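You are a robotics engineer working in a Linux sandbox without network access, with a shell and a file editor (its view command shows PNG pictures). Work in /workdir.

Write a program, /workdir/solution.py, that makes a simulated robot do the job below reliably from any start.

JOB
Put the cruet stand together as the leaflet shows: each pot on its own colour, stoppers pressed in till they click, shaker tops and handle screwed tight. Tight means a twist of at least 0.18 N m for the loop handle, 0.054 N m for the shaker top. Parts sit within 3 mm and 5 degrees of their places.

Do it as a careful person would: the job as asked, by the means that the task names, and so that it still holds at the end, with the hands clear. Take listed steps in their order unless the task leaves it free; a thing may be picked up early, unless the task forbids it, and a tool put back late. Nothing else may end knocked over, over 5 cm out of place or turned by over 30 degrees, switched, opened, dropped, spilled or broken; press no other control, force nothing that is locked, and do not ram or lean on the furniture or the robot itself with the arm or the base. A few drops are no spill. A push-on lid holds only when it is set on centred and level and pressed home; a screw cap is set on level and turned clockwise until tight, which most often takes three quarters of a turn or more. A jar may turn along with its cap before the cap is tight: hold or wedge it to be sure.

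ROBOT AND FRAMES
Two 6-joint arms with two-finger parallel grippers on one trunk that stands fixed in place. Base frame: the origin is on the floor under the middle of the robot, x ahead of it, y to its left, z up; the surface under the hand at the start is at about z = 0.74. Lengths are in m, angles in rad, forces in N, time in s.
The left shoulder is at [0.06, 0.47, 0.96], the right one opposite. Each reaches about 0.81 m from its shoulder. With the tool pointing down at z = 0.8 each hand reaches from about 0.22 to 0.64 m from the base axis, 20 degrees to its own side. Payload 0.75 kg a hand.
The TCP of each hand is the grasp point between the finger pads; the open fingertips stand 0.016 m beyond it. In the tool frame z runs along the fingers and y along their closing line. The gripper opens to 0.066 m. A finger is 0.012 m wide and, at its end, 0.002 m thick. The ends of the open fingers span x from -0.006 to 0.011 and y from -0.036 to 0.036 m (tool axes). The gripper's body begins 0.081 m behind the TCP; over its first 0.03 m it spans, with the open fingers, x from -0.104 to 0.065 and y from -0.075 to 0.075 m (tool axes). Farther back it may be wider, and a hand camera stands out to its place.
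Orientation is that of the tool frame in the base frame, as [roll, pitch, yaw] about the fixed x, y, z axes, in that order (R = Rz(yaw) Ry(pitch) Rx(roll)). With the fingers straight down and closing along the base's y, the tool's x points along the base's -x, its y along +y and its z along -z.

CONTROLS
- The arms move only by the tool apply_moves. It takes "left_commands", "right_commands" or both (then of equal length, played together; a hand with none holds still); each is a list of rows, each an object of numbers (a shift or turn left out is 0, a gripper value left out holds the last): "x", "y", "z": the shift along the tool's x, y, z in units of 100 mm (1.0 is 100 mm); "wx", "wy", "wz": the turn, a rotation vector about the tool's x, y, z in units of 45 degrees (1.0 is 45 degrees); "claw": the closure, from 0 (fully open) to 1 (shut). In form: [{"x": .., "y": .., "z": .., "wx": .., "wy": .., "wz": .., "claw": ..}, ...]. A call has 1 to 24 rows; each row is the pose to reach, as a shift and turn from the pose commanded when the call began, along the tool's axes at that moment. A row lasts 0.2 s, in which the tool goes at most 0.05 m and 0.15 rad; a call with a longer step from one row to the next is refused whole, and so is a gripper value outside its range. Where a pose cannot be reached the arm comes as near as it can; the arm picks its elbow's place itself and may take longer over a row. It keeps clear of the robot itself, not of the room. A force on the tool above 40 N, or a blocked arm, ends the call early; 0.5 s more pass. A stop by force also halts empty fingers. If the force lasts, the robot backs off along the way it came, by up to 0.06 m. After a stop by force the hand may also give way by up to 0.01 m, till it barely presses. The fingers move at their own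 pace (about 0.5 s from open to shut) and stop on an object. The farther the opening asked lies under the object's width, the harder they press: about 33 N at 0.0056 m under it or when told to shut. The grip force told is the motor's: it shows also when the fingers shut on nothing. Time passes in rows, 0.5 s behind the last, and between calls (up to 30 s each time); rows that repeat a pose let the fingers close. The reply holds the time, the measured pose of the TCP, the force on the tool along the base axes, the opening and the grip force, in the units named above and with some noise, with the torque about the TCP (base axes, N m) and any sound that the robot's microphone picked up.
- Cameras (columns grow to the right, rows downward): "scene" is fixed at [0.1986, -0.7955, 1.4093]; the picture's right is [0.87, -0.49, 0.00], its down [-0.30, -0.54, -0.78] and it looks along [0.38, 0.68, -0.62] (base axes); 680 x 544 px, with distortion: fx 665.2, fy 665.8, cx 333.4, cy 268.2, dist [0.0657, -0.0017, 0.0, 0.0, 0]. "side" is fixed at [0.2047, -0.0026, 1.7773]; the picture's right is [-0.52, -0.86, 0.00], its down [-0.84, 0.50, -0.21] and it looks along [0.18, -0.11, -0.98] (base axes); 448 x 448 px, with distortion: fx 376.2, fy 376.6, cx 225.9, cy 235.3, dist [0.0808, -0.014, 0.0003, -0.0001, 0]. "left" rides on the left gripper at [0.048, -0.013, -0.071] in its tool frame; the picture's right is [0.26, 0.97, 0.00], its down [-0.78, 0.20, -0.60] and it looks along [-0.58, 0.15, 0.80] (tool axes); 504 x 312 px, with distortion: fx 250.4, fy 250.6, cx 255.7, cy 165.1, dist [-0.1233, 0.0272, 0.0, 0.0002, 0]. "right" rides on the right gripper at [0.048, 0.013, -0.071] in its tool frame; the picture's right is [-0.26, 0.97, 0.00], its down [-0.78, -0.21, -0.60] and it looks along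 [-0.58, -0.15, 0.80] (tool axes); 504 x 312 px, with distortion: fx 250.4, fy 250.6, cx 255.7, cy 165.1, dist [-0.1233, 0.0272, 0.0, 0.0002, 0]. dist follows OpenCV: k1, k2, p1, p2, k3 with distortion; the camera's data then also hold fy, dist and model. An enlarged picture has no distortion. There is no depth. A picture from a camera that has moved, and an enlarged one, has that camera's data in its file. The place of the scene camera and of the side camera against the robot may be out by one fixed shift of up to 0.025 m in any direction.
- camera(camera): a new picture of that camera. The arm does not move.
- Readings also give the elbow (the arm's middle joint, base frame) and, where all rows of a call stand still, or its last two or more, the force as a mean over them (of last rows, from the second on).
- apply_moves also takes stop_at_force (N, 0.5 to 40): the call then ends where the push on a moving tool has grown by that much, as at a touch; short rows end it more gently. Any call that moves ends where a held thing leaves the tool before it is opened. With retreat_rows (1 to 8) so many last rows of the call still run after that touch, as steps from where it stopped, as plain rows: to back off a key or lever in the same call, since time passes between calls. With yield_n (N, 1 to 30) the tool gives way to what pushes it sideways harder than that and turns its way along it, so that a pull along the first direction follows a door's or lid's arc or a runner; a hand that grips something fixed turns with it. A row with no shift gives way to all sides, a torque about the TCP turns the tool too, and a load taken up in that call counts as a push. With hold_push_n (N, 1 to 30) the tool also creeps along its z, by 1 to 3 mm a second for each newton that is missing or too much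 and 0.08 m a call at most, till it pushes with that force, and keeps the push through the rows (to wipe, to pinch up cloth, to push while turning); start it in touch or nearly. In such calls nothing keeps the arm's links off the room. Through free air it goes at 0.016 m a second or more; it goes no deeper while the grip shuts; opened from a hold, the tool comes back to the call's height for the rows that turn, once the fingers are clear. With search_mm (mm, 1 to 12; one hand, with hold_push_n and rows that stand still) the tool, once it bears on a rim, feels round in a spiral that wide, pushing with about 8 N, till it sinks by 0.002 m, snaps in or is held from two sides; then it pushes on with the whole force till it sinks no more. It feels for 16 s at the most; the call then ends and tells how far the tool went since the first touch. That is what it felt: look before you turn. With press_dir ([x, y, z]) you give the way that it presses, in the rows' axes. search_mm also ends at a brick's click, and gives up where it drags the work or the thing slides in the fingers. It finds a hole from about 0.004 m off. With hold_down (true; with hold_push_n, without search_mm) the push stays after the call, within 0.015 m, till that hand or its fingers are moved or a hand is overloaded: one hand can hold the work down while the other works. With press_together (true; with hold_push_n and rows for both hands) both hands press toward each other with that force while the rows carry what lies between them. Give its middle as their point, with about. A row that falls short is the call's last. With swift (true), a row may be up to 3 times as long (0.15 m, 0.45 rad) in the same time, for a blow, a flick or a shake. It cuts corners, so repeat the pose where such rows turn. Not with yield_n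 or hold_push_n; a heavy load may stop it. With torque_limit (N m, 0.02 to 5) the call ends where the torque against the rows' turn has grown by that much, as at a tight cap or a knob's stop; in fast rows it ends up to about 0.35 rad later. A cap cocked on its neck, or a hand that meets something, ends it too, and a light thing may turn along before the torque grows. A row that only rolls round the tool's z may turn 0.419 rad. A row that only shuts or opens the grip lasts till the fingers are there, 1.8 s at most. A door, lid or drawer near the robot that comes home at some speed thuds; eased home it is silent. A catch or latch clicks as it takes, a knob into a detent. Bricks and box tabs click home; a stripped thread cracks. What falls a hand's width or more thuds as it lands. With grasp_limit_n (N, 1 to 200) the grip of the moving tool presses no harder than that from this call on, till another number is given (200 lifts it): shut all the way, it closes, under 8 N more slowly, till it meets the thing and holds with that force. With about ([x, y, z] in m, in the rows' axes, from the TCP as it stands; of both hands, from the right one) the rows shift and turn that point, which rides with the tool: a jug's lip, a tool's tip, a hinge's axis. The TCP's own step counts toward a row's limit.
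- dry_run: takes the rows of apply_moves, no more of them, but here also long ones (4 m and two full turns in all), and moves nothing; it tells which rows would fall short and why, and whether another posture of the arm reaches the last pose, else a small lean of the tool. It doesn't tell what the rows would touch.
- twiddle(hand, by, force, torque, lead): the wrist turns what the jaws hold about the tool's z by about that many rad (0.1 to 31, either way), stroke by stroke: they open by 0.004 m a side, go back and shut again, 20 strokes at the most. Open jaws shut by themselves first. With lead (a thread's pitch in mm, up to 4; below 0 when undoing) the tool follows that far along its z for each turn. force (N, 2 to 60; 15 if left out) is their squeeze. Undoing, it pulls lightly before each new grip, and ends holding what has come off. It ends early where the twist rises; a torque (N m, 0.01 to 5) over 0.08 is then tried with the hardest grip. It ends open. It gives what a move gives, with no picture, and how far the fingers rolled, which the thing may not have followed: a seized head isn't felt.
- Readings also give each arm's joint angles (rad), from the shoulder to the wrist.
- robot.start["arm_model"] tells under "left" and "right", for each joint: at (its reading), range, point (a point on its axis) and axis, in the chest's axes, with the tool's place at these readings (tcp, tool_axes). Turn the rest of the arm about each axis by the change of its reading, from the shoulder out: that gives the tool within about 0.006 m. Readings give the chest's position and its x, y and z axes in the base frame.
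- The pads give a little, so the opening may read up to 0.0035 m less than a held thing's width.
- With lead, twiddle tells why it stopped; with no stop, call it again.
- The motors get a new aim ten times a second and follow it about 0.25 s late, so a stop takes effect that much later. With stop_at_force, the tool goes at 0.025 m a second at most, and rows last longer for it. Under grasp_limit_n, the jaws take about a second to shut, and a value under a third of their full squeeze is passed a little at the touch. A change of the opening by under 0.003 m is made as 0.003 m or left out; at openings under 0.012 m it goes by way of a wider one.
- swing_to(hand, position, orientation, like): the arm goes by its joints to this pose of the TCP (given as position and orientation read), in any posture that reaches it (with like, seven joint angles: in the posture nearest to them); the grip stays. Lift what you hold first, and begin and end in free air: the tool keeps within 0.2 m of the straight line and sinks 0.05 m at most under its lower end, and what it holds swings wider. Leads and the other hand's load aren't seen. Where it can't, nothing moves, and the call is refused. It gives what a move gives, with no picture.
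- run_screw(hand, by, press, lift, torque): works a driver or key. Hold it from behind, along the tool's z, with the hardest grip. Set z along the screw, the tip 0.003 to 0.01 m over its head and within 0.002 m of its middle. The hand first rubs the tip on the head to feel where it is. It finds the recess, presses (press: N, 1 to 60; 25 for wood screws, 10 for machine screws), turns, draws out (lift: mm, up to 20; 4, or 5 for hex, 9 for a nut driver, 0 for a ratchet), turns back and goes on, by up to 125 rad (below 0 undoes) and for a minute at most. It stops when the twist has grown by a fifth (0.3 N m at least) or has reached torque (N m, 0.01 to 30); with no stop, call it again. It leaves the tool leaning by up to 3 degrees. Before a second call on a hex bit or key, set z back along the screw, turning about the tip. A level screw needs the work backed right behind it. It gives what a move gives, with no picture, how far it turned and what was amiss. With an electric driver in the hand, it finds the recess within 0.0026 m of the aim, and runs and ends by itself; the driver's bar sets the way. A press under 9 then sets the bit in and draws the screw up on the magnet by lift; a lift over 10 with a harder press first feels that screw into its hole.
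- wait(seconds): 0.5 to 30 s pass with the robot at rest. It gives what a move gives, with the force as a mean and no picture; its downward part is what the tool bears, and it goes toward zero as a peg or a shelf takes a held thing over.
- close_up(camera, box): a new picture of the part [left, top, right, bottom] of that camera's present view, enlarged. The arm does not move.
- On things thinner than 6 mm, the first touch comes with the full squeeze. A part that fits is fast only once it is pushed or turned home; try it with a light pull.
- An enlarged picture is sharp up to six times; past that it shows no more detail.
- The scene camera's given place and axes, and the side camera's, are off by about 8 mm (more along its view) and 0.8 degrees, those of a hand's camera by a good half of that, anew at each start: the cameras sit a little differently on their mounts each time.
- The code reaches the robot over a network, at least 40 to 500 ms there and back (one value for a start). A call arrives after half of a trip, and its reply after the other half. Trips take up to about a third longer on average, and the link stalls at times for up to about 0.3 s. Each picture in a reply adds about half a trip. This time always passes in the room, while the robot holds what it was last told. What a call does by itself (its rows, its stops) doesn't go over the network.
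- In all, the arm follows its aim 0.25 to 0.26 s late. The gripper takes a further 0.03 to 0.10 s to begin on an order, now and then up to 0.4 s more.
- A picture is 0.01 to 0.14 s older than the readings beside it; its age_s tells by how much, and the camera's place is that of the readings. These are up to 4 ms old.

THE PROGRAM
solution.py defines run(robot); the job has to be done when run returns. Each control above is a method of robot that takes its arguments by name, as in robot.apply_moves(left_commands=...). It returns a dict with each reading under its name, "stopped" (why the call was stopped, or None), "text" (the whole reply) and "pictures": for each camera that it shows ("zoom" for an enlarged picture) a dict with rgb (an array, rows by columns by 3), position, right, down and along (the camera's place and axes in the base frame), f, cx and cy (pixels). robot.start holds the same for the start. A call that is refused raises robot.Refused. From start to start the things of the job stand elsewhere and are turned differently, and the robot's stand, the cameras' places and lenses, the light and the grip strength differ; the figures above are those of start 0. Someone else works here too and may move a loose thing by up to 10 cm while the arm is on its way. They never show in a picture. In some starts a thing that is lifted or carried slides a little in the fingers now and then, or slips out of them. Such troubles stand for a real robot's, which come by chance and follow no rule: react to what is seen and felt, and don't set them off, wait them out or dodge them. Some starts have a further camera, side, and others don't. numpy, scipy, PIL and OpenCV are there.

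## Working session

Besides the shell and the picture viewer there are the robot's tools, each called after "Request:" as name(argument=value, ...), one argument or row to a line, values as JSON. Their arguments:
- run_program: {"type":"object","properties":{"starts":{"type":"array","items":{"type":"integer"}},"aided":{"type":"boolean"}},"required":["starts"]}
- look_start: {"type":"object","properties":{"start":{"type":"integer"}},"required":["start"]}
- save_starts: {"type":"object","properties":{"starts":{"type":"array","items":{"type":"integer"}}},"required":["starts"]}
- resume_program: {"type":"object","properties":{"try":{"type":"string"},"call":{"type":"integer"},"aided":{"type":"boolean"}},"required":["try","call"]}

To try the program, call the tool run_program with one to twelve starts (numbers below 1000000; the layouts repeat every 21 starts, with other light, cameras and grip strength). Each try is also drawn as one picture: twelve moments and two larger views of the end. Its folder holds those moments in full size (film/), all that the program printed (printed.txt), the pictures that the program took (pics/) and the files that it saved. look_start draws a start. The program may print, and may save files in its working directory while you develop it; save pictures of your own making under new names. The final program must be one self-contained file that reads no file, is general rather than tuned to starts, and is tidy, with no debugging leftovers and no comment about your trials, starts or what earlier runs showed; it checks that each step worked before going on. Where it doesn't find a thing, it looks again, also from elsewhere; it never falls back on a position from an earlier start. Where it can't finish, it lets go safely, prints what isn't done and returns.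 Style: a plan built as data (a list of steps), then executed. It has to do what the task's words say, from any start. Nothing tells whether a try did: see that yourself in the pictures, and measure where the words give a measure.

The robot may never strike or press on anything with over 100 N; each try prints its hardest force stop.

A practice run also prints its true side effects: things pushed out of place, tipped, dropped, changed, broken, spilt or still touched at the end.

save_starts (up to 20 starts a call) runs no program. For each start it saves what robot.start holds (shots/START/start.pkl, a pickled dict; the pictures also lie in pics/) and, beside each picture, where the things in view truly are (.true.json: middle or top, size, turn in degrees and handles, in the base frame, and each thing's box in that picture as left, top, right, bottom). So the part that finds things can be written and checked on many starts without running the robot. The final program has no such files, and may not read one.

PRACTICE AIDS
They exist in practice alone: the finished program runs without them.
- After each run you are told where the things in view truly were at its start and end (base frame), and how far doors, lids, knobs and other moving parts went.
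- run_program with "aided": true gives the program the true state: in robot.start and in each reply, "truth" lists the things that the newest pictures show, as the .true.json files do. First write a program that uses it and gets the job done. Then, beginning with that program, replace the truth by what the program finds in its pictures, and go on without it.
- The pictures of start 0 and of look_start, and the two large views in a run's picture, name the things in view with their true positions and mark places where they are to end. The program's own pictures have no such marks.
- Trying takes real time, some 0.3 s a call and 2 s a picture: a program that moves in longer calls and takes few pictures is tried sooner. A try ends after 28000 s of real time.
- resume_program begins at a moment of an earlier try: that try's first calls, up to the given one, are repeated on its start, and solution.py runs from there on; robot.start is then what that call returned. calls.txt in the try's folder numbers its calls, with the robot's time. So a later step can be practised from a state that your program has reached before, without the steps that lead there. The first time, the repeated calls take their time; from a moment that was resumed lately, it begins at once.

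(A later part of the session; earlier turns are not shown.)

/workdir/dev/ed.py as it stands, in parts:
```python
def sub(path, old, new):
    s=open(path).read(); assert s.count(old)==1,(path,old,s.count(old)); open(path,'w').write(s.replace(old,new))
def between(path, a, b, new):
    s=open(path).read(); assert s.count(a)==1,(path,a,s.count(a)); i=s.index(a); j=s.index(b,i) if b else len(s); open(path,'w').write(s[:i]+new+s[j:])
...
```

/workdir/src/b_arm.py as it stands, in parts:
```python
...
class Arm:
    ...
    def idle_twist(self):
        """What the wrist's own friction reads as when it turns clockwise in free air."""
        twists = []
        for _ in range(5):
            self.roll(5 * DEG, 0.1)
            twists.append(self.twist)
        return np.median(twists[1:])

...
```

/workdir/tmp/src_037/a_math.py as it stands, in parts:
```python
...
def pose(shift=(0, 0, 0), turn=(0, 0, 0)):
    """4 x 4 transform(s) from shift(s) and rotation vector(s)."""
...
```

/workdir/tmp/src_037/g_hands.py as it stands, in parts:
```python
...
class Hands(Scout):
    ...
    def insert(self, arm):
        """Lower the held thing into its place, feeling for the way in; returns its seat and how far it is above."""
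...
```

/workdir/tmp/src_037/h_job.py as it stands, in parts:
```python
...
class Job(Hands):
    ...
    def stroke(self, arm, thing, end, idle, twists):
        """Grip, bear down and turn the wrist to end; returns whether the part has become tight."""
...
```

```bash
cd /workdir; cat src/h_job.py
```

```text
from g_hands import *

# ------------------------------------------------------------------- the job

POTS = ('oil cruet', 'vinegar cruet', 'sauce cruet', 'salt shaker', 'pepper shaker', 'crock')
# What each part sits on, what guides it in, the height of its foot there and the length of its way in, in mm.
SEATS = {'collar': ('base', 'base', 12, 62), 'gallery': ('base', 'base', 42, 32),
         **{name: ('base', 'gallery', 12, 37.5) for name in POTS},
         **{sort + ' stopper': (sort + ' cruet', sort + ' cruet', 98, 10) for sort in ('oil', 'vinegar', 'sauce')},
         'first top': ('salt shaker', 'salt shaker', 58, 3), 'second top': ('pepper shaker', 'pepper shaker', 58, 3),
         'liner': ('crock', 'crock', 10, 42), 'lid': ('liner', 'liner', 44.6, 6.4), 'handle': ('base', 'base', 68, 6)}
# The TCP's height over the part's foot when it is tight and when it is just set on, the shut and the open gap,
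# how far the part sinks and in how many turns, the push on it, the twist that is asked for, and over how many
# steps of the wrist that twist has to show.
Thread = collections.namedtuple('Thread', 'heights width gap sink turns push twist steps')
THREADS = {'top': Thread((21 * MM, 17 * MM), 34.5 * MM, 44 * MM, 5.4 * MM, 1.5, 14, 0.054, 7),
           'handle': Thread((147 * MM, 147 * MM), 7 * MM, OPEN, 6 * MM, 4, 6, 0.18, 1)}
WRIST_STEP = 15 * DEG
BASE_RADIUS = 0.0855
TRIES = 7

PLAN = [('find', 'base'), ('station', 'base'),
        ('fit', 'collar'),
        ('fit', 'gallery'), ('align', 'gallery'),
        ('fit', 'oil cruet'), ('fit', 'vinegar cruet'), ('fit', 'sauce cruet'),
        ('fit', 'oil stopper'), ('click', 'oil stopper'),
        ('fit', 'vinegar stopper'), ('click', 'vinegar stopper'),
        ('fit', 'sauce stopper'), ('click', 'sauce stopper'),
        ('fit', 'salt shaker'), ('fit', 'pepper shaker'),
        ('fit', 'first top'), ('screw', 'first top'), ('fit', 'second top'), ('screw', 'second top'),
        ('fit', 'crock'), ('fit', 'liner'), ('fit', 'lid'),
        ('fit', 'handle'), ('screw', 'handle'),
        ('check', 'lid')]


def lane_gap(start, ends, points):
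    """How near the points come to the base's rim as it slides from start to each of the ends."""
    way, points = (ends - start)[:, None, :2], (points - start)[:, :2]
    share = np.clip((points * way).sum(-1) / ((way * way).sum(-1) + 1e-9), 0, 1)
    return np.linalg.norm(points - share[..., None] * way, axis=2).min(1) - BASE_RADIUS


def sits(thing, T, aside=4.5 * MM):
    off = (T - thing.seat)[:3, 3]
    log('sits', thing.name, off * 1e3, '%.1f' % (lean(T) / DEG))
    loose = 1.7 if thing.kind in THREADS else 1
    return np.linalg.norm(off[:2]) < aside and abs(off[2] + 0.5 * MM) < loose * 4 * MM and lean(T) < loose * 4.5 * DEG


class Job(Hands):
    """The steps of the plan. Each one does nothing where its work is done, and raises Trouble where it fails."""

    def __init__(self, robot):
        super().__init__(robot)
        self.surveyed, self.clue = False, None
        for name, (host, guide, height, entry) in SEATS.items():
            thing = self.things[name]
            well = around(WELLS.index(thing.colour)) if name in POTS else 0
            thing.host, thing.guide = self.things[host], self.things[guide]
            thing.socket, thing.entry = (well + height * EZ) * MM, entry * MM

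    def find(self, _):
        """Find the base and all the parts."""
        if not self.surveyed:
            self.survey()
            self.surveyed = True

    def station(self, base):
        """Slide the base to where an upright hand reaches all that has to be screwed."""
        for _ in range(16):
            start = base.pose[:3, 3]
            if self.things['collar'].fitted or self.reach(start[None], [0])[0] > 0.2:
                return
            goal, blockers = self.berth()
            if blockers:
                lane = [pillar(place, BASE_RADIUS + 0.005) for place in np.linspace(start, goal, 10)]
                self.make_room(blockers[0], lane)
                self.fetch(blockers[0], None, lane)
            else:
                self.drag(goal)
        raise Trouble('the base does not come within reach')

    def reach(self, places, turns):
        """How easily an upright hand gets over the shakers and the handle, with the base at each of the places."""
        points = [self.things[name].socket + 0.11 * EZ for name in ('salt shaker', 'pepper shaker')] + [0.23 * EZ]
        yaws = heading(self.base.pose[:3, 0]) + np.array(turns)
        points = carry(pose(places[:, None], yaws[:, None] * EZ), np.array(points))
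        eases = [ease(arm.solve(tool_pose(points, heading(points - arm.shoulder)))) for arm in self.arms]
        return np.max(eases, 0).min((1, 2))

    def berth(self):
        """The best place for the base, and the things that stand in the way there."""
        start, places = self.base.pose[:3, 3], self.table(0.08)
        farther = np.max([np.linalg.norm((places - arm.shoulder)[:, :2], axis=1) for arm in self.arms], 0)
        cost = (3 * np.linalg.norm(places - start, axis=1) + 12 * np.maximum(farther - 0.62, 0)
                + 400 * np.maximum(0.32 - self.reach(places, (-0.4, 0, 0.4)), 0))
        blocked = {}
        for thing in self.standing(self.base):
            gap = lane_gap(start, places, thing.skin)
            blocked[thing] = gap < min(0.012, lane_gap(start, start[None], thing.skin)[0] - MM)
            bother = {'rest': np.inf, 'gallery': 3, 'handle': 2}.get(thing.kind, 1.2) + 100 * thing.stuck
            cost += np.where(blocked[thing], bother, 0.5 * np.exp(-np.abs(gap) / 0.015))
        if not np.isfinite(cost).any():
            raise Trouble('there is no room for the base')
        best = cost.argmin()
        log('berth', start, places[best], 'cost %.1f' % cost[best], [thing.name for thing in blocked if blocked[thing][best]])
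        return places[best], [thing for thing in blocked if blocked[thing][best]]

    def drag(self, goal):
        """Pull the base along the table by its post; it is too heavy to be lifted."""
        base = self.base
        shifts = pose(np.linspace(0, 1, 5)[:, None] * (goal - base.pose[:3, 3]))
        cost = np.max([self.handling(base, shift @ base.pose, 0.012) for shift in shifts], 0)
        grasp = self.choose(base, cost + 3 * GRASPS['base'].awkward)
        log('drag cost %.1f' % cost.min())
        arm = grasp.arm
        if self.take(base, grasp):
            aim = end = pose((goal - base.pose[:3, 3]) * (1, 1, 0) + 3 * MM * EZ) @ arm.tool
            for attempt in range(5):
                stopped = arm.line(aim, step=0.006, pressed=attempt > 0, rest=3)
                short = (end - arm.tool)[:3, 3] * (1, 1, 0)
                log('  drag', (end - arm.tool)[:3, 3] * 1e3, arm.force, arm.gap * 1e3)
                if stopped or np.linalg.norm(short) < 4 * MM:
                    break
                if np.linalg.norm(short + (aim - end)[:3, 3]) < 0.025:
                    aim = pose(short) @ aim
            self.free_base(arm)

    def free_base(self, arm):
        base, arm.load = self.base, None
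        base.pose = level(arm.tool @ arm.hold, base.shape)
        arm.relax()
        arm.jaws(0.024)
        arm.line(self.backed_off(arm, arm.tool))
        self.find_base()

    def fit(self, thing):
        """Put a part into its place, and see that it sits there."""
        if thing.fitted:
            return
        self.make_room(thing)
        arm = self.fetch(thing, thing.seat)
        snaps = arm.snaps
        seat, left = self.insert(arm)
        fit = self.let_go(arm, seat)
        thing.fast = thing.kind == 'stopper' and arm.snaps > snaps
        T = fit.pose if seen(thing, fit.support) else seat
        if not (thing.fast or left < 3.5 * MM and seen(thing, fit.support) and sits(thing, T)):
            T = self.check(thing, 4.5 * MM)
        thing.pose, thing.fitted = plumb(T, grip_point(thing), seat[2, 3]), True

    def check(self, thing, aside=0.015):
        """See from two sides that a part sits level and all the way down; returns its pose."""
        T, support = self.inspect(thing, (0, 6 * MM))
        if not seen(thing, support):
            raise Lost(thing)
        if not sits(thing, T, aside):
            thing.pose, thing.fitted = T, False
            raise Trouble('the %s does not sit in its place' % thing.name)
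        return T

    def align(self, gallery):
        """Turn the gallery on the post till its rings stand over their wells."""
        if any(self.things[name].fitted for name in POTS):
            return
        gallery.pose = self.facing(gallery)
        for _ in range(6):
            angle = gap_between(gallery.pose, gallery.seat)[5]
            log('align', angle / DEG)
            if abs(angle) < 1.5 * DEG:
                return
            start = self.handling(gallery, gallery.pose, 0.012) + 3 * GRASPS['gallery'].awkward
            for share in (1, 0.5, 0.25):
                turns = spin(EZ, np.linspace(0, share * angle, 5)[1:])
                cost = start + np.max([self.handling(gallery, gallery.pose @ turn, 0.006) for turn in turns], 0)
                if cost.min() < 8:
                    break
            grasp = self.choose(gallery, cost)
            arm, goal = grasp.arm, gallery.pose @ turns[-1]
            if self.take(gallery, grasp):
                angle = gap_between(gallery.pose, goal)[5]
                turns = spin(EZ, np.linspace(0, angle, int(abs(angle) / 0.1) + 2)[1:])
                arm.follow(arm.solve(gallery.pose @ turns @ np.linalg.inv(gallery.pose) @ arm.tool), 0.01)
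                fit = self.let_go(arm, gallery.pose @ spin(EZ, gap_between(gallery.pose, arm.tool @ arm.hold)[5]))
                if not seen(gallery, fit.support):
                    raise Lost(gallery)
                gallery.pose = plumb(fit.pose, grip_point(gallery), gallery.seat[2, 3])
        raise Trouble('the gallery does not line up with the wells')

    def click(self, stopper):
        """Press a stopper home with the shut fingertips, harder and harder till it is heard to snap in."""
        if stopper.fast:
            return
        if self.failures:
            stopper.pose = plumb(self.check(stopper), grip_point(stopper), stopper.pose[2, 3])
        tilts = np.arange(-30, 31, 10)[:, None] * DEG
        crown = stopper.pose[:3, 3] + 2 * stopper.shape.middle
        tools = tool_pose(crown, AZIMUTHS, tilts) @ pose((-2 * MM, 0, -FINGERTIPS))
        cost = np.array([burden(arm, tools, 0, self.space(stopper)) + (tilts / 0.2) ** 2 for arm in self.arms])
        if not np.isfinite(cost).any():
            raise Trouble('no hand gets over the %s' % stopper.name)
        side, way, azimuth = cheapest(cost)
        arm, goal = self.arms[side], tools[way, azimuth]
        self.attempt = goal
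        self.make_way(arm)
        arm.jaws(0)
        self.go(arm, arm.solve(raised(goal, 0.025)))
        snaps = arm.snaps
        arm.line(raised(goal, 0.008))
        arm.settle(raised(goal, 0.005), FINGERTIPS * EZ, 1.2 * MM, 2)
        arm.line(raised(goal, -0.002), step=0.004)
        for newtons in range(8, 50, 5):
            stopped = arm.press(goal, newtons)
            log('  press', newtons, gap_between(goal, arm.tool) / np.repeat([MM, DEG], 3), arm.force)
            if arm.snaps > snaps or stopped or np.linalg.norm((goal - arm.tool)[:3, 3]) > 8 * MM:
                break
        arm.relax()
        arm.line(raised(goal, 0.03))
        stopper.fast = arm.snaps > snaps
        if not stopper.fast:
            raise Trouble('the %s has not clicked' % stopper.name)

    def sweep(self, thing, point):
        """The arm, and the longest run of its joint angles, in which the open hand can turn round the thing."""
        tools, runs = tool_pose(point, np.arange(72) * 5 * DEG), []
        for arm in self.arms:
            qs = arm.solve(tools)
            free = np.isfinite(burden(arm, tools, THREADS[thing.kind].gap + 2 * MM, self.space(thing), 0.015))
            order = qs[:, 5].argsort()
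            labels, count = ndimage.label((free & (np.abs(qs[:, 5]) < 2.6))[order])
            runs += [(arm, qs[order][labels == k + 1]) for k in range(count)]
        if not any(len(qs) > 6 for _, qs in runs):
            raise Trouble('no hand has room to turn the %s' % thing.name)
        return max(runs, key=lambda run: len(run[1]) + 10 * min(ease(run[1]).max(), 0.4))

    def screw(self, thing):
        """Turn a part clockwise, stroke by stroke, till the wrist feels the twist and the part is seen to be down."""
        if thing.fast:
            return
        thread = THREADS[thing.kind]
        bottom = thing.seat[2, 3] - thread.sink
        arm, qs = self.sweep(thing, np.append(thing.pose[:2, 3], bottom + thread.heights[0]))
        centre, (low, high) = arm.place(qs[0] * (1, 1, 1, 1, 1, 0)), qs[[0, -1], 5]
        log('sweep', arm.side, qs[0] / DEG, high / DEG)
        self.make_way(arm)
        arm.jaws(thread.gap)
        self.go_over(arm, arm.place(qs[0]))
        fit = self.measure(arm, thing, (2, 2, 1.5), (1.5, 1.5, 6), 8 * MM)
        if seen(thing, fit.support - 0.08):
            thing.pose = plumb(fit.pose, grip_point(thing), thing.pose[2, 3])
            centre[:2, 3] = thing.pose[:2, 3]
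        idle, twists = arm.idle_twist(), []
        for _ in range(int((thread.turns + 3) * 2 * np.pi / min(high - low, np.pi))):
            start, foot = low, thing.pose[2, 3]
            if thing.kind == 'handle':
                start += (heading(centre[:3, 1]) - heading(thing.pose[:3, 0]) - low) % np.pi
            height = foot + np.interp(foot - bottom, (0, thread.sink), thread.heights)
            goal = raised(centre, height - centre[2, 3]) @ spin(EZ, start)
            arm.roll(start - arm.q[5], 0.4)
            if not twists:
                arm.line(raised(goal, 0.018))
                arm.settle(raised(goal, 0.018), 0.01 * EZ, 1.5 * MM, 2)
            arm.line(goal, step=0.008)
            arm.settle(goal, 0.01 * EZ, 1.2 * MM)
            tight = self.stroke(arm, thing, high, idle, twists)
            foot -= (arm.q[5] - start) / (2 * np.pi) * thread.sink / thread.turns
            thing.pose = pose((*thing.pose[:2, 3], max(foot, bottom)), heading(arm.tool[:3, 1]) * EZ)
            if tight:
                break
        arm.lift(0.03)
        thing.pose = plumb(thing.pose, np.zeros(3), bottom)
        T, support = self.inspect(thing, (0, thread.sink))
        if not seen(thing, support):
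            raise Lost(thing)
        proud = (T[2, 3] - bottom) / thread.sink
        thing.fast, thing.fitted = tight and proud < 0.6, proud < 1.15
        thing.pose = plumb(T, grip_point(thing), bottom + np.clip(proud, 0, 1) * thread.sink) if thing.fitted else T
        if not thing.fast:
            raise Trouble('the %s is not screwed tight' % thing.name)

    def stroke(self, arm, thing, end, idle, twists):
        """Grip, bear down and turn the wrist to end; returns whether the part has become tight."""
        thread, goal, tight, push = THREADS[thing.kind], arm.tool, False, 0
        arm.jaws(0)
        gripped = abs(arm.gap - thread.width) < 3.5 * MM
        while gripped and arm.force[2] < thread.push - 2 and push < thread.push + 6:
            push += min(thread.push - arm.force[2], 8)
            arm.press(goal, push)
        first = len(twists); log('stroke gap %.1f push %.1f' % (arm.gap * 1e3, push), (arm.tool - goal)[:3, 3] * 1e3, arm.force)  # dev
        while gripped and not tight and arm.q[5] < end - 4 * DEG:
            gripped = not arm.roll(min(end - arm.q[5], WRIST_STEP), 0.1)
            twists.append(arm.twist - idle)
            tight = len(twists) >= thread.steps and np.mean(twists[-thread.steps:]) > 1.6 * thread.twist
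        log('   idle %.2f' % idle, np.array(twists[first:]), (arm.tool - goal)[:3, 3] * 1e3, arm.force, 'gap %.1f' % (arm.gap * 1e3))
        arm.relax()
        arm.jaws(thread.gap)
        if not gripped:
            arm.lift(0.03)
            raise Lost(thing)
        return tight

    def recover(self, trouble):
        """Get the hands free, and find again what has gone astray."""
        for arm in self.arms:
            arm.relax()
            if arm.load is self.base:
                self.free_base(arm)
            elif arm.load and arm.load.fitted:
                self.let_go(arm, arm.load.pose)
            elif arm.load:
                arm.jaws(0)
                self.put_away(arm)
            else:
                arm.jaws(arm.gap + 0.006)
        if isinstance(trouble, Lost):
            self.relocate(trouble.thing)

    def relocate(self, thing):
        """Find the stand anew if the thing is part of it; a thing that is not seen there is marked as missing."""
        if thing is self.base or thing.fitted:
            self.find_base()
        if thing.fitted:
            T, support = self.inspect(thing)
            if lean(T) > 1:
                thing.pose, thing.fitted = T, False
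                return
            if seen(thing, support):
                thing.pose = plumb(T, grip_point(thing), thing.pose[2, 3])
            if seen(thing, support) or any(other.fitted and other.guide is thing for other in self.standing()):
                return
        if thing is not self.base:
            self.clue = pose(thing.middle, EZ * heading(thing.pose[:3, 0]))
            thing.pose, thing.fitted, thing.fast, thing.strayed = None, False, False, True

    def seek(self, thing):
        """Find a missing thing: in its own place if it was lost near there, or else on the table."""
        placed = thing.host and (thing.host.fitted or thing.host is self.base)
        if placed and np.linalg.norm((thing.seat - self.clue)[:2, 3]) < 0.04:
            thing.pose, found = pose((thing.seat - self.clue)[:3, 3]) @ self.clue, None
            try:
                T, support = self.inspect(thing, (0, 6 * MM))
                found = T if seen(thing, support - 0.12) else None
            finally:
                thing.pose = found
            if found is not None and sits(thing, T):
                thing.pose, thing.fitted = plumb(T, grip_point(thing), thing.seat[2, 3]), True
        self.search([self.clue[:3, 3]], fallen=True)
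        self.widen()

    def carry_out(self, plan):
        """Work through the steps, going over the earlier ones after each trouble; returns what is left, and why."""
        reached, trouble = 0, None
        while self.failures < TRIES:
            try:
                if trouble:
                    self.recover(trouble)
                if self.surveyed and self.missing():
                    self.seek(self.missing()[0])
                for index, (action, name) in enumerate(plan):
                    if index > reached:
                        reached, self.failures, self.shunned = index, 0, []
                        log('==', action, name); self.checkpoint()  # dev
                    getattr(self, action)(self.things[name])
                return [], None
            except Exception as error:
                log('TROUBLE', repr(error), '' if isinstance(error, Trouble) else __import__('traceback').format_exc())
                print('At "%s %s": %s.' % (*plan[reached], error))
                trouble, self.failures = error, self.failures + 1
                self.shunned.append(self.attempt)
        return plan[reached:], trouble

    def checkpoint(self): pass  # dev

    def withdraw(self):
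        """Put down what is held, and bring both hands clear."""
        for action, target in [(self.recover, None)] + [(self.park, arm) for arm in self.arms]:
            try:
                action(target)
            except Exception as error:
                print('While withdrawing:', error)


def run(robot):
    job = Job(robot)
    left, trouble = job.carry_out(PLAN)
    job.withdraw()
    if left:
        print('Stopped, because %s. Not done: %s.' % (trouble, ', '.join('%s %s' % step for step in left)))
    else:
        print('The cruet stand is put together.')
```

```bash
cd /workdir; ls runs | tail -20; grep -n "idle\|stroke" runs/039_start211/log.txt | head -100
```

```text
036_start23
036_start31
037_start24
037_start27
037_start32
037_start35
037_start38
037_start41
038_start214
038_start219
038_start220
038_start222
038_start224
038_start225
039_start211
039_start218
039_start226
039_start227
039_start228
039_start229
293:[693 1006] stroke gap 35.0 push 15.3 [ 0.44 -0.82 -1.62] [ 2.9  1.8 16.5]
294:[701 1016]    idle 0.06 [0.   0.05 0.06 0.05 0.03 0.14 0.08 0.08] [-1.69 -0.48 -4.77] [ 3.5  3.7 13.3] gap 34.0
295:[710 1026] stroke gap 35.0 push 14.6 [-0.92  0.28 -0.69] [-0.3 -0.1 14.5]
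296:[718 1036]    idle 0.06 [-0.04  0.03  0.    0.05  0.06  0.03  0.05  0.03] [-0.28 -0.8  -2.55] [ 2.5  2.6 11.9] gap 34.7
297:[726 1045] stroke gap 34.3 push 15.3 [-0.6   0.46 -2.2 ] [ 1.7  1.9 17.8]
298:[734 1055]    idle 0.06 [ 0.03  0.06 -0.    0.03  0.    0.    0.03  0.1 ] [ 0.68 -1.5  -4.26] [ 2.8  1.  16.7] gap 34.3
299:[744 1066] stroke gap 34.5 push 12.6 [ 0.57  0.3  -1.13] [ 3.5  2.2 14.7]
300:[752 1076]    idle 0.06 [0.05 0.06 0.09 0.08 0.1  0.1  0.12 0.12] [-0.78 -0.02 -1.4 ] [ 2.8  1.7 15.2] gap 34.0
324:[807 1142] stroke gap 34.3 push 13.7 [ 0.24 -0.07 -1.07] [-1.  -0.1 14. ]
325:[815 1152]    idle 0.06 [ 0.03  0.03  0.02  0.   -0.    0.03  0.03  0.07] [-0.57 -0.37 -3.36] [ 0.8  0.4 11.7] gap 34.0
326:[822 1160] stroke gap 34.7 push 11.8 [-0.85  0.86  0.62] [ 3.5  2.  12.8]
327:[830 1170]    idle 0.06 [-0.    0.03  0.05  0.    0.06  0.03 -0.    0.03] [-2.93  0.47 -1.13] [ 1.7  1.9 10.6] gap 34.7
328:[837 1178] stroke gap 35.0 push 11.3 [ 0.73  0.07 -0.82] [ 4.9  3.  12.5]
329:[845 1188]    idle 0.06 [ 0.05  0.   -0.    0.   -0.01  0.03  0.03  0.03] [-0.78 -0.79 -1.77] [ 2.4  2.  13.7] gap 34.7
330:[852 1197] stroke gap 34.3 push 8.0 [ 0.67  1.19 -0.13] [ 3.9  2.2 12.1]
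331:[860 1207]    idle 0.06 [0.02 0.03 0.03 0.02 0.03 0.03 0.02 0.05] [-0.37  1.07 -1.29] [ 2.3 -0.4  9. ] gap 34.3
332:[869 1216] stroke gap 34.7 push 14.7 [ 1.57 -0.13 -0.73] [ 4.2  2.3 13.4]
333:[877 1227]    idle 0.06 [ 0.02 -0.03 -0.01 -0.01 -0.01  0.03  0.12  0.09] [-0.06 -0.48 -4.29] [ 4.1  1.4 12.9] gap 34.0
334:[885 1236] stroke gap 35.0 push 10.6 [ 0.44  0.96 -0.24] [ 4.   1.2 13.7]
335:[888 1240]    idle 0.06 [0.11 0.21 0.17] [-0.22 -0.51 -3.28] [4.  2.2 9.9] gap 34.3
402:[1032 1420] stroke gap 7.1 push 6.6 [-0.56  0.02 -0.35] [ 0.9  1.  11.7]
403:[1040 1430]    idle 0.04 [0.   0.06 0.05 0.03 0.03 0.05 0.04 0.05] [ 1.32  1.51 -0.53] [5.2 3.4 9.1] gap 7.1
404:[1047 1439] stroke gap 7.1 push 6.1 [1.28 0.32 0.14] [ 0.6  1.7 10. ]
405:[1059 1454]    idle 0.04 [ 0.02  0.04  0.02 -0.04  0.08  0.04  0.05  0.05  0.08  0.03  0.07  0.05] [ 0.8  -2.35 -0.79] [ 1.1 -0.1 11.4] gap 7.1
406:[1066 1463] stroke gap 7.1 push 5.3 [ 0.42  0.23 -0.21] [ 2.6  1.  10.1]
407:[1078 1478]    idle 0.04 [0.05 0.04 0.02 0.09 0.04 0.02 0.03 0.07 0.02 0.04 0.04 0.02] [ 0.11 -1.58 -0.98] [-1.6 -2.8  7.1] gap 7.1
408:[1084 1486] stroke gap 7.1 push 6.5 [-0.2  -0.19 -0.36] [-1.9 -2.9  9.5]
409:[1096 1501]    idle 0.04 [0.03 0.01 0.05 0.07 0.04 0.06 0.07 0.05 0.05 0.09 0.05 0.04] [-0.4  -1.02 -1.06] [-1.9 -2.7  9.5] gap 7.1
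410:[1102 1509] stroke gap 7.1 push 6.3 [ 1.06 -0.33  1.79] [5.  2.1 8.5]
411:[1115 1525]    idle 0.04 [ 0.04  0.02  0.01  0.05  0.07  0.06  0.02  0.03  0.06  0.05 -0.01  0.05  0.05] [ 0.74 -0.67  0.79] [ 1.6 -0.6  6.5] gap 7.1
412:[1122 1533] stroke gap 7.1 push 5.5 [ 0.3   1.32 -0.13] [ 3.7  2.4 11.6]
413:[1134 1549]    idle 0.04 [0.05 0.04 0.06 0.03 0.05 0.03 0.04 0.03 0.04 0.03 0.07 0.07] [-0.32 -0.71 -0.83] [-1.7 -1.6  5.5] gap 7.1
414:[1143 1559] stroke gap 7.1 push 5.8 [ 0.51  0.29 -1.1 ] [3.  2.3 9.3]
415:[1155 1574]    idle 0.04 [0.02 0.07 0.05 0.04 0.05 0.07 0.05 0.04 0.06 0.04 0.02 0.04] [ 0.81  0.79 -2.04] [2.9 2.4 7. ] gap 7.1
416:[1161 1582] stroke gap 7.1 push 4.3 [ 0.85  0.57 -1.16] [ 1.8  3.  12.8]
417:[1173 1597]    idle 0.04 [0.04 0.05 0.04 0.03 0.06 0.05 0.04 0.02 0.05 0.05 0.04 0.09] [ 0.32 -3.12 -2.17] [-2.8 -1.2 12.5] gap 7.1
418:[1181 1607] stroke gap 7.1 push 5.9 [-0.01 -0.79  0.38] [1.6 0.4 9.3]
419:[1188 1616]    idle 0.04 [0.05 0.02 0.03 0.03 0.02 0.14 0.44] [-0.11 -0.8  -0.2 ] [ 1.  -0.9 10.2] gap 7.6
```

```bash
cd /workdir; cat dev/twists.py; python3 dev/twists.py 030 031 038 039 2>&1 | head -120
```

```text
import sys,glob,re,numpy as np
for d in sorted(sum([glob.glob(f'/workdir/runs/{r}_start*') for r in sys.argv[1:]],[])):
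    cur=None; out={}; ins={}; snaps=0
    for l in open(d+'/log.txt'):
        m=re.search(r'== (\w+) (.+)',l)
        if m: cur=m[2].strip() if m[1]=='screw' else None
        m=re.search(r'idle [-\d.]+ \[(.*?)\]',l)
        if m and cur: out.setdefault(cur,[]).extend(map(float,m[1].split()))
        m=re.search(r'inspect .+? ([\d.]+) P? ?\[(.*?)\]',l)
        if m and cur: ins[cur]=float(m[2].split()[2])
        snaps+='HEARD' in l and 'snap' in l
    print(d.split('/')[-1],'snaps',snaps,' | '.join('%s %.0f° last7 %.2f max %.2f free %.2f z%+.1f'%(k.split()[0],15*len(v),np.mean(v[-7:]),max(v[-7:]),np.median(v[:max(3,len(v)-9)]),ins.get(k,9)) for k,v in out.items()))
030_start105 snaps 3 first 660° last7 0.11 max 0.19 free -0.03 z+0.1 | second 615° last7 0.10 max 0.21 free 0.01 z-0.3
030_start107 snaps 3 first 630° last7 0.09 max 0.15 free 0.00 z+0.4 | second 630° last7 0.09 max 0.20 free 0.01 z-0.1
030_start112 snaps 3 first 615° last7 0.09 max 0.20 free -0.01 z-0.2
030_start117 snaps 3 first 630° last7 0.09 max 0.17 free 0.03 z-0.4 | second 615° last7 0.09 max 0.23 free 0.02 z+0.4 | handle 1485° last7 0.13 max 0.43 free 0.05 z-0.5
030_start119 snaps 3 first 630° last7 0.10 max 0.20 free 0.01 z+0.8 | second 645° last7 0.12 max 0.24 free 0.03 z-0.6 | handle 1530° last7 0.16 max 0.52 free 0.04 z+0.1
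030_start123 snaps 3 first 585° last7 0.10 max 0.24 free 0.04 z-0.3 | second 585° last7 0.09 max 0.18 free 0.02 z-0.5 | handle 1500° last7 0.12 max 0.41 free 0.05 z-0.1
031_start124 snaps 3 first 630° last7 0.12 max 0.24 free 0.02 z+0.1 | second 660° last7 0.09 max 0.21 free -0.01 z+0.1 | handle 1500° last7 0.12 max 0.49 free 0.03 z+0.4
031_start130 snaps 3 first 600° last7 0.09 max 0.22 free 0.02 z-1.2 | second 600° last7 0.09 max 0.21 free -0.01 z-0.6 | handle 1485° last7 0.10 max 0.32 free 0.06 z-1.0
031_start136 snaps 3 first 600° last7 0.11 max 0.19 free 0.02 z-0.6 | second 645° last7 0.10 max 0.17 free -0.01 z-0.7 | handle 1515° last7 0.13 max 0.52 free 0.03 z-0.5
031_start141 snaps 3 first 600° last7 0.09 max 0.27 free 0.04 z+0.6 | second 615° last7 0.11 max 0.22 free 0.04 z+0.2 | handle 1500° last7 0.10 max 0.36 free 0.04 z+1.5
031_start142 snaps 3 first 705° last7 0.10 max 0.14 free -0.03 z-0.7 | second 645° last7 0.09 max 0.20 free -0.01 z-0.8 | handle 1500° last7 0.10 max 0.38 free 0.03 z-0.3
031_start143 snaps 0 
038_start214 snaps 3 first 645° last7 0.10 max 0.19 free 0.01 z-0.3 | second 585° last7 0.09 max 0.17 free 0.02 z+0.5 | handle 1500° last7 0.14 max 0.49 free 0.02 z-0.9
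038_start219 snaps 3 first 630° last7 0.09 max 0.27 free 0.04 z-1.2 | second 660° last7 0.10 max 0.27 free 0.02 z+0.2 | handle 1485° last7 0.08 max 0.30 free 0.04 z-0.7
038_start220 snaps 3 first 615° last7 0.10 max 0.19 free 0.01 z-0.9 | second 615° last7 0.09 max 0.24 free 0.00 z-0.1 | handle 1515° last7 0.12 max 0.52 free 0.01 z-0.6
038_start222 snaps 3 first 615° last7 0.11 max 0.25 free 0.03 z-0.4 | second 645° last7 0.09 max 0.19 free 0.02 z-1.0 | handle 1485° last7 0.10 max 0.40 free 0.04 z-0.2
038_start224 snaps 3 first 630° last7 0.10 max 0.17 free 0.04 z+1.0 | second 615° last7 0.11 max 0.21 free 0.05 z-0.1 | handle 1500° last7 0.11 max 0.53 free 0.01 z+0.7
038_start225 snaps 3 first 630° last7 0.10 max 0.18 free 0.02 z+0.2 | second 630° last7 0.11 max 0.26 free 0.02 z-0.1 | handle 1485° last7 0.06 max 0.31 free 0.01 z+0.5
039_start211 snaps 3 first 480° last7 0.10 max 0.12 free 0.03 z+1.2 | second 645° last7 0.10 max 0.21 free 0.03 z-0.7 | handle 1500° last7 0.10 max 0.44 free 0.04 z+0.3
039_start218 snaps 3 first 630° last7 0.10 max 0.26 free 0.00 z+0.3 | second 630° last7 0.09 max 0.14 free 0.04 z+0.2 | handle 1485° last7 0.07 max 0.29 free 0.04 z-0.7
039_start226 snaps 3 first 585° last7 0.11 max 0.28 free -0.01 z-1.1 | second 585° last7 0.09 max 0.24 free 0.01 z-1.0 | handle 1500° last7 0.10 max 0.38 free 0.02 z-1.5
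039_start227 snaps 3 first 615° last7 0.09 max 0.19 free 0.03 z+0.5 | second 600° last7 0.09 max 0.19 free 0.02 z-0.3 | handle 1485° last7 0.13 max 0.47 free 0.04 z-0.5
039_start228 snaps 3 first 645° last7 0.10 max 0.16 free 0.00 z-0.4 | second 600° last7 0.11 max 0.23 free -0.01 z-0.1 | handle 1515° last7 0.16 max 0.57 free 0.04 z-0.6
039_start229 snaps 3 first 720° last7 0.18 max 0.27 free 0.02 z-0.1 | second 645° last7 0.10 max 0.21 free 0.00 z-0.0 | handle 1485° last7 0.08 max 0.41 free 0.03 z-0.2
```

```bash
cd /workdir; cat src/b_arm.py; cat dev/build.py; cat dev/ed.py
```

```text
from a_math import *


# ---------------------------------------------------------------------- arms

# How far each joint gives way to a torque of 1 N m.
GIVE = np.array([0.3, 0.19, 0.28, 0.4, 0.4, 0]) * DEG


def camera_frame(picture):
    axes = np.stack([picture['right'], picture['down'], picture['along']], 1)
    return pose(picture['position'], Rotation.from_matrix(axes).as_rotvec())


class Arm:
    """One arm, driven in true joint angles, with its sag and joint play taken out of the commands."""

    def __init__(self, robot, side):
        self.robot, self.side = robot, side
        # The offsets of the six joints, the shift of the shoulder, and the shift and turn of the camera.
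        self.errors = np.zeros(15)
        self.slack, self.trim, self.cast = np.zeros(6), np.zeros(6), np.zeros(3)
        self.read(robot.start)
        self.first_picture = robot.start['pictures'][side]
        self.told_mount = np.linalg.inv(forward(SHOULDER[side], self.reading)[0]) @ camera_frame(self.first_picture)
        self.sent, self.snaps, self.biases = self.reading, 0, []
        self.load = self.hold = self.pinch = self.grasp = self.source = None

    def read(self, reply):
        side = self.side
        T = pose(reply[side + '_position'], Rotation.from_euler('xyz', reply[side + '_orientation']).as_rotvec())
        self.reading = refine(SHOULDER[side], np.delete(reply[side + '_joint angles'], 2) * JOINT_SIGN[side], T)
        self.gap = reply[side + '_finger_gap']
        self.twist = reply[side + '_torque'][2]
        self.force = np.array(reply[side + '_force'])

    @property
    def offset(self):
        return self.errors[:6]

    @property
    def shoulder(self):
        return SHOULDER[self.side] + self.errors[6:9]

    @property
    def bias(self):
        """As held things have shown it: how far the middle of the pads lies aside, and the camera ahead."""
        return np.clip(np.median(self.biases or [(0, 0)], 0), -3 * MM, 3 * MM)

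    @property
    def mount(self):
        return self.told_mount @ nudge(self.errors[9:]) @ pose(self.bias[1] * EZ)

    @property
    def pads(self):
        return self.bias[0] * EY

    @property
    def q(self):
        return self.reading + self.offset

    @property
    def tool(self):
        return self.place(self.q)

    def place(self, q):
        return forward(self.shoulder, q)[0]

    def solve(self, T):
        return inverse(self.shoulder, T)

    def aim(self, q, slack):
        """The command under which the joints come to rest at the reading q."""
        wrist, tip = np.linalg.norm(forward(np.zeros(3), q)[2][4:, :2], axis=1)
        droop = 2.16 * wrist + 0.8 * tip - 0.28
        sag = np.array([0, droop, 0.58, 0, 1.5 * (tip - wrist), 0])
        play = np.array([0.27, 0.18 + 0.48 * droop, 0.38, 0.1, 0.06, 0.22])
        return q + (play * slack - sag) * DEG

    def call(self, name, **arguments):
        reply = getattr(self.robot, name)(**arguments)
        self.read(reply)
        self.snaps += 'snap' in str(reply.get('heard'))
        log('    STOPPED', self.side, reply['stopped'], self.force) if reply['stopped'] else None
        log('    HEARD', reply.get('heard')) if reply.get('heard') else None
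        if reply['stopped']:
            self.sent, self.slack, self.trim = self.reading, np.zeros(6), np.zeros(6)
        if self.load and self.gap < self.grasp.width - 5 * MM:
            thing, self.load = self.load, None
            thing.pose = self.tool @ self.hold
            raise Lost(thing)
        return reply

    def follow(self, path, step=0.04, claw=None, rest=0, pressed=False, strain=None, **options):
        """Go through these joint angles; returns why the robot stopped early, if it did.

        A pressed arm is held back by something, so its command is not where its readings suggest."""
        q, slack, legs = self.sent if pressed else self.reading, self.slack, []
        last = first = self.aim(q, slack)
        for goal in np.reshape(path, (-1, 6)) - self.offset:
            way = goal - q if strain is None else strain
            slack = np.where(np.abs(way) > 0.04 * DEG, np.sign(way), slack)
            line = self.place(np.linspace(q, goal, 9))
            pace = np.linalg.norm(gap_between(line[:-1], line[1:]).reshape(-1, 2, 3), axis=2).max(0) * 8
            for between in np.linspace(q, goal, int(max(pace[0] / step, pace[1] / 0.135)) + 2)[1:]:
                command = self.aim(between, slack)
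                hop = np.linalg.norm(gap_between(*self.place([last, command])).reshape(2, 3), axis=1)
                legs += [(c, slack) for c in np.linspace(last, command, int(max(hop / (0.049, 0.148))) + 2)[1:]]
                last = command
            q = goal
        legs, self.sent = legs + legs[-1:] * rest, q
        while legs:
            batch, legs = legs[:24], legs[24:]
            moves = gap_between(self.place(first), self.place([c for c, _ in batch]))
            first, self.slack = batch[-1]
            stopped = self.rows(moves, claw, **options)
            if stopped:
                return stopped
        return None

    def rows(self, moves, claw=None, **options):
        scaled = np.reshape(moves, (-1, 6)) / np.repeat([0.1, np.pi / 4], 3)
        rows = [dict(zip(('x', 'y', 'z', 'wx', 'wy', 'wz'), map(float, row))) for row in scaled]
        if claw is not None:
            rows = [dict(row, claw=float(claw)) for row in rows]
        return self.call('apply_moves', **{self.side + '_commands': rows}, **options)['stopped']

    def line(self, goal, step=0.02, **options):
        """Straight to this pose of the tool."""
        start = self.place(self.sent + self.offset) if options.get('pressed') else self.tool
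        way = gap_between(start, goal)
        count = int(max(np.linalg.norm(way[:3]) / step, np.linalg.norm(way[3:]) / 0.12)) + 1
        path = self.solve(start @ nudge(np.linspace(0, 1, count + 1)[1:, None] * way))
        return self.follow(np.unwrap(np.vstack([self.q, path]), axis=0)[1:], step * 1.2, **options)

    def settle(self, goal, point, within, tries=3):
        """Bring a point that rides with the tool over where it would be with the tool at goal.

        The big joints have much play, so the last millimetres are made up without turning them back."""
        point = np.append(point, 1)
        for _ in range(tries):
            now = self.tool
            miss, turn = ((goal - now) @ point)[:3], now[:3, :3] @ gap_between(now, goal)[3:]
            if np.linalg.norm(miss * (1, 1, 0.6)) > 3.5 * MM or np.linalg.norm(turn) > 1.6 * DEG:
                self.line(goal)
            elif np.linalg.norm(miss[:2]) > within:
                _, axes, points = forward(self.shoulder, self.q)
                weights = 1 / np.r_[np.array([0.3, 0.3, 2]) * MM, [0.8 * DEG] * 3]
                J = np.hstack([np.cross(axes, (now @ point)[:3] - points), axes]) * weights
                for _ in range(3):
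                    change = np.linalg.solve(J @ J.T + np.eye(6) / (1.2 * DEG) ** 2, J @ (np.r_[miss, turn] * weights))
                    J[:3] *= (change * self.slack >= 0)[:3, None]
                self.follow(self.q + 0.75 * change)
            else:
                break
        return ((goal - self.tool) @ point)[:3]

    def lift(self, height, step=0.02, **options):
        return self.line(raised(self.tool, height), step, **options)

    def roll(self, angle, pace, **options):
        """Turn the last joint alone; what the arm presses with stays on."""
        moves = np.linspace(0, angle, int(abs(angle) / pace) + 2)[1:, None] * np.eye(6)[5]
        stopped = self.rows(moves, **options)
        self.sent = np.append(self.sent[:5], self.reading[5])
        return stopped

    def idle_twist(self):
        """What the wrist's own friction reads as when it turns clockwise in free air."""
        twists = []
        for _ in range(5):
            self.roll(5 * DEG, 0.1)
            twists.append(self.twist)
        return np.median(twists[1:])

    def press(self, goal, newtons):
        """Bear straight down with about this force, keeping the tool over goal and turned like it."""
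        now = self.tool
        level = self.q + wrap(self.solve(raised(goal, now[2, 3] - goal[2, 3])) - self.q)
        _, axes, points = forward(self.shoulder, self.q)
        strain = GIVE * (np.cross(axes, now[:3, 3] - points) @ (-newtons * EZ))
        self.trim += 0.6 * (level - self.q)
        return self.follow(level + strain + self.trim, 0.006, pressed=True, strain=strain)

    def relax(self):
        """Stop pressing: bring the command back to where the arm is."""
        way = gap_between(*self.place([self.aim(self.sent, self.slack), self.aim(self.reading, 0)]))
        self.sent, self.slack, self.trim = self.reading, np.zeros(6), np.zeros(6)
        count = int(max(np.linalg.norm(way.reshape(2, 3), axis=1) / (0.045, 0.14))) + 1
        self.rows(np.linspace(0, 1, count + 1)[1:, None] * way)

    def jaws(self, gap, **options):
        self.rows(np.zeros(6), np.clip(1 - gap / 0.066, 0, 1), **options)
"""build.py [dev] : write solution.py"""
import sys,glob,re
if sys.argv[1:]==['dev']:
    open('/workdir/solution.py','w').write("import sys; sys.path[:0]=['/workdir/dev']\nimport harness\ndef run(robot): harness.main(robot)\n"); sys.exit()
out=[]
for f in sorted(glob.glob('/workdir/src/*.py')):
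    s=open(f).read()
    s=re.sub(r'LOG = \[\]\n\n\ndef log\(\*a\):\n.*\n','',s)
    keep=[l for l in s.split('\n') if not re.match(r'from [a-z]_\w+ import \*',l) and not l.strip().startswith('log(') and not l.rstrip().endswith('# dev')]
    out.append('\n'.join(keep).strip('\n'))
s='\n\n\n'.join(out)+'\n'
s=re.sub(r'\n{4,}','\n\n\n',s); s=re.sub(r'\n{3,}(?= +(def|@))','\n\n',s)
open(sys.argv[1] if sys.argv[1:] else '/workdir/solution.py','w').write(s); print(len(s.split('\n')),'lines')
def sub(path, old, new):
    s=open(path).read(); assert s.count(old)==1,(path,old,s.count(old)); open(path,'w').write(s.replace(old,new))
def between(path, a, b, new):
    s=open(path).read(); assert s.count(a)==1,(path,a,s.count(a)); i=s.index(a); j=s.index(b,i) if b else len(s); open(path,'w').write(s[:i]+new+s[j:])
A,B,C,D,E,F,S,G,H=('/workdir/src/%s.py'%n for n in 'a_math b_arm c_shape d_view e_plan f_bench f_scout g_hands h_job'.split())
```

```bash
cd /workdir; cp -r src tmp/src_039; cat > tmp/e40.py <<'EOF'
import sys; sys.path.insert(0,'/workdir/dev')
from ed import *
between(H,"# The TCP's height over the part's foot when it is tight","WRIST_STEP = ",
'''# The TCP's height over the part's foot when it is tight and when it is just set on, the shut and the open gap,
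# how far the part sinks and in how many turns, the push on it, the twist that the wrist has to feel (well over the
# one asked for), over how many of its steps, and how far it turns on past the thread's end. A shaker then slips
# round in its well, with a twist that mere rubbing can feign; the handle comes to a hard stop.
Thread = collections.namedtuple('Thread', 'heights width gap sink turns push twist steps overrun')
THREADS = {'top': Thread((21 * MM, 17 * MM), 34.5 * MM, 44 * MM, 5.4 * MM, 1.5, 14, 1.6 * 0.054, 7, 100 * DEG),
           'handle': Thread((147 * MM, 147 * MM), 7 * MM, OPEN, 6 * MM, 4, 6, 1.85 * 0.18, 1, -np.inf)}
''')
sub(H,'''        idle, twists = arm.idle_twist(), []
''','''        idle, twists, lead = arm.idle_twist(), [], thread.sink / thread.turns / (2 * np.pi)
        due = (thing.pose[2, 3] - bottom) / lead + thread.overrun
''')
sub(H,'''            tight = self.stroke(arm, thing, high, idle, twists)
            foot -= (arm.q[5] - start) / (2 * np.pi) * thread.sink / thread.turns
''','''            tight = self.stroke(arm, thing, high, start + due, idle, twists)
            due, foot = due - (arm.q[5] - start), foot - (arm.q[5] - start) * lead
''')
sub(H,'''    def stroke(self, arm, thing, end, idle, twists):
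        """Grip, bear down and turn the wrist to end; returns whether the part has become tight."""
''','''    def stroke(self, arm, thing, end, due, idle, twists):
        """Grip, bear down and turn the wrist to end; returns whether the part has become tight.

        Short of the angle due, it takes double the twist to show that."""
''')
sub(H,'''            tight = len(twists) >= thread.steps and np.mean(twists[-thread.steps:]) > 1.6 * thread.twist
''','''            tight = sum(twists[-thread.steps:]) / thread.steps > thread.twist * (1 if arm.q[5] > due else 2)
''')
EOF
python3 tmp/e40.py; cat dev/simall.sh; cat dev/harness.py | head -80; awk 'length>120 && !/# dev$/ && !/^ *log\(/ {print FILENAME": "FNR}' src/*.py
```

```text
export OMP_NUM_THREADS=1; (python3 dev/sim.py 21 22 23 24 25 26 27 28 29 30 31 > tmp/o1.txt 2>&1 & python3 dev/sim.py 32 33 34 35 36 37 38 39 40 41 > tmp/o2.txt 2>&1; wait); cat tmp/o1.txt tmp/o2.txt | cut -c1-330
"""dev wrapper of the job: logging, recording, checkpoints"""
import sys,os; sys.path[:0]=['/workdir/src','/workdir/dev']
from h_job import *; from rec import Rec
import pickle,time,traceback
np.set_printoptions(precision=2,suppress=True,linewidth=260)
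START=int(os.getcwd().split('start')[-1].split('_')[0]) if 'start' in os.getcwd() else -1
REC=[]; _f=[]
def _log(*a):
    _f or _f.append(open('log.txt','a')); print('[%d %.0f]'%(REC[0].n,REC[0].clock),*a,file=_f[0],flush=True)
def _strip(b,r):
    b.robot=r
    for a in b.arms: a.robot=r
    for t in b.things.values(): t.shape=SHAPES[t.kind] if r else None
def checkpoint(b):
    r=b.robot; _strip(b,None)
    try: pickle.dump(b,open(f'state_{r.n}.pkl','wb'))
    finally: _strip(b,r)
def restore(run,n,robot=None):
    import glob
    b=pickle.load(open(glob.glob(f'/workdir/runs/{run}/state_{n}.pkl')[0],'rb')); _strip(b,robot or type('R',(),dict(Refused=KeyError,n=0,note=lambda *a,**k:0)))
    for a in b.arms: a.biases=[x for x in getattr(a,'biases',[]) if np.ndim(x)]
    for a in b.arms: a.__dict__.setdefault('cast',np.zeros(3))
    for t in b.things.values(): t.__dict__.setdefault("strayed",False)
    b.__dict__.setdefault("spread",np.vstack([t.skin for t in b.standing()]))
    return b
Job.checkpoint=checkpoint
def main(robot,resume=None,plan=PLAN,before=None,cls=Job):
    r=Rec(robot); REC[:]=[r]; LOG[:]=[_log]; t0=time.time()
    if resume: r.n=resume[1]; log('RESUME',r.n); job=restore(f'{resume[0]}_start{START}',resume[1],r)
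    else: job=cls(r)
    try:
        before and before(job)
        left,trouble=job.carry_out(plan); job.withdraw()
        print('LEFT %s because %s'%(left[0],trouble) if left else 'DONE','calls',r.n,'clock %.0f real %.0f cpu %.0f rss %d'%(r.clock,time.time()-t0,time.process_time(),__import__('resource').getrusage(0).ru_maxrss/1024))
    except Exception:
        log(traceback.format_exc()); print(traceback.format_exc()[-500:])
def views_of(run,a,b):
    """job as at the last state before call a, and the views of calls a..b"""
    import glob,rec
    n=max(k for k in (int(f.split('_')[-1][:-4]) for f in glob.glob(f'/workdir/runs/{run}/state_*.pkl')) if k<=a)
    j=restore(run,n); out=[]; txt=open(f'/workdir/runs/{run}/log.txt').read(); i=int(txt.split('RESUME ')[1].split()[0]) if 'RESUME' in txt else 0
    j.__dict__.setdefault('shunned',[])
    for arm in j.arms: arm.__dict__.setdefault('biases',[])
    for name,k,r in rec.read(run):
        if name in('note','start') or 'refused' in r: continue
        i+=1
        if i>b: break
        if 'left_position' in r:
            for arm in j.arms: arm.read(r)
        if i>=a and name in('camera','close_up'):
            j.robot.n=i; out.append(View(list(rec.unpack(r)['pictures'].values())[0],j.arms[k['camera']=='right']))
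    return j,out
class Dropper(Job):
    """drops each listed thing once, a little after it was taken"""
    def take(s,thing,g):
        r=super().take(thing,g)
        if r and thing.name in s.todrop and not thing.fitted:
            s.todrop.remove(thing.name); arm=g.arm; u=s.rng.uniform; h=u(.035,.075)
            up=raised(arm.tool,h); a=u(0,7); tipped=pose(up[:3,3],np.array([np.cos(a),np.sin(a),0])*u(.15,.6))@pose(-up[:3,3])@up
            arm.lift(.02,.01); arm.line(up)
            if np.isfinite(burden(arm,tipped[None],arm.gap+.01,s.space(),0)[0]): arm.line(tipped)
            arm.load=None; thing.pose=arm.tool@arm.hold; log('DROP',thing.name,thing.middle*1e3,'%.0f'%(lean(thing.pose)/DEG))
            arm.jaws(g.width+.008); arm.lift(.04); arm.jaws(0); raise Lost(thing)
        return r
def drops(robot,names,skip=('screw','click')):
    r=Rec(robot); REC[:]=[r]; LOG[:]=[_log]; t0=time.time(); job=Dropper(r); job.todrop=set(names); job.rng=np.random.default_rng(START)
    plan=[p for p in PLAN if p[0] not in skip]; import h_job; h_job.TRIES=5; done=[]
    try:
        while True:
            job.failures=0; left,trouble=job.carry_out(plan)
            if not left: break
            print('FAILED',left[0],trouble,r.n); log('FAILED',left[0],trouble)
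            if left[0][1] in('base','collar','gallery'): break
            try: job.recover(None)
            except Trouble: break
            gone={left[0][1]}|{t.name for t in job.missing()}
            for _ in range(2): gone|={t.name for t in job.things.values() if t.guide and t.guide.name in gone}
            plan=[p for p in plan if p[1] not in gone]
            for t in job.missing(): del job.things[t.name]
        job.withdraw(); print('END calls',r.n,'real %.0f'%(time.time()-t0))
```

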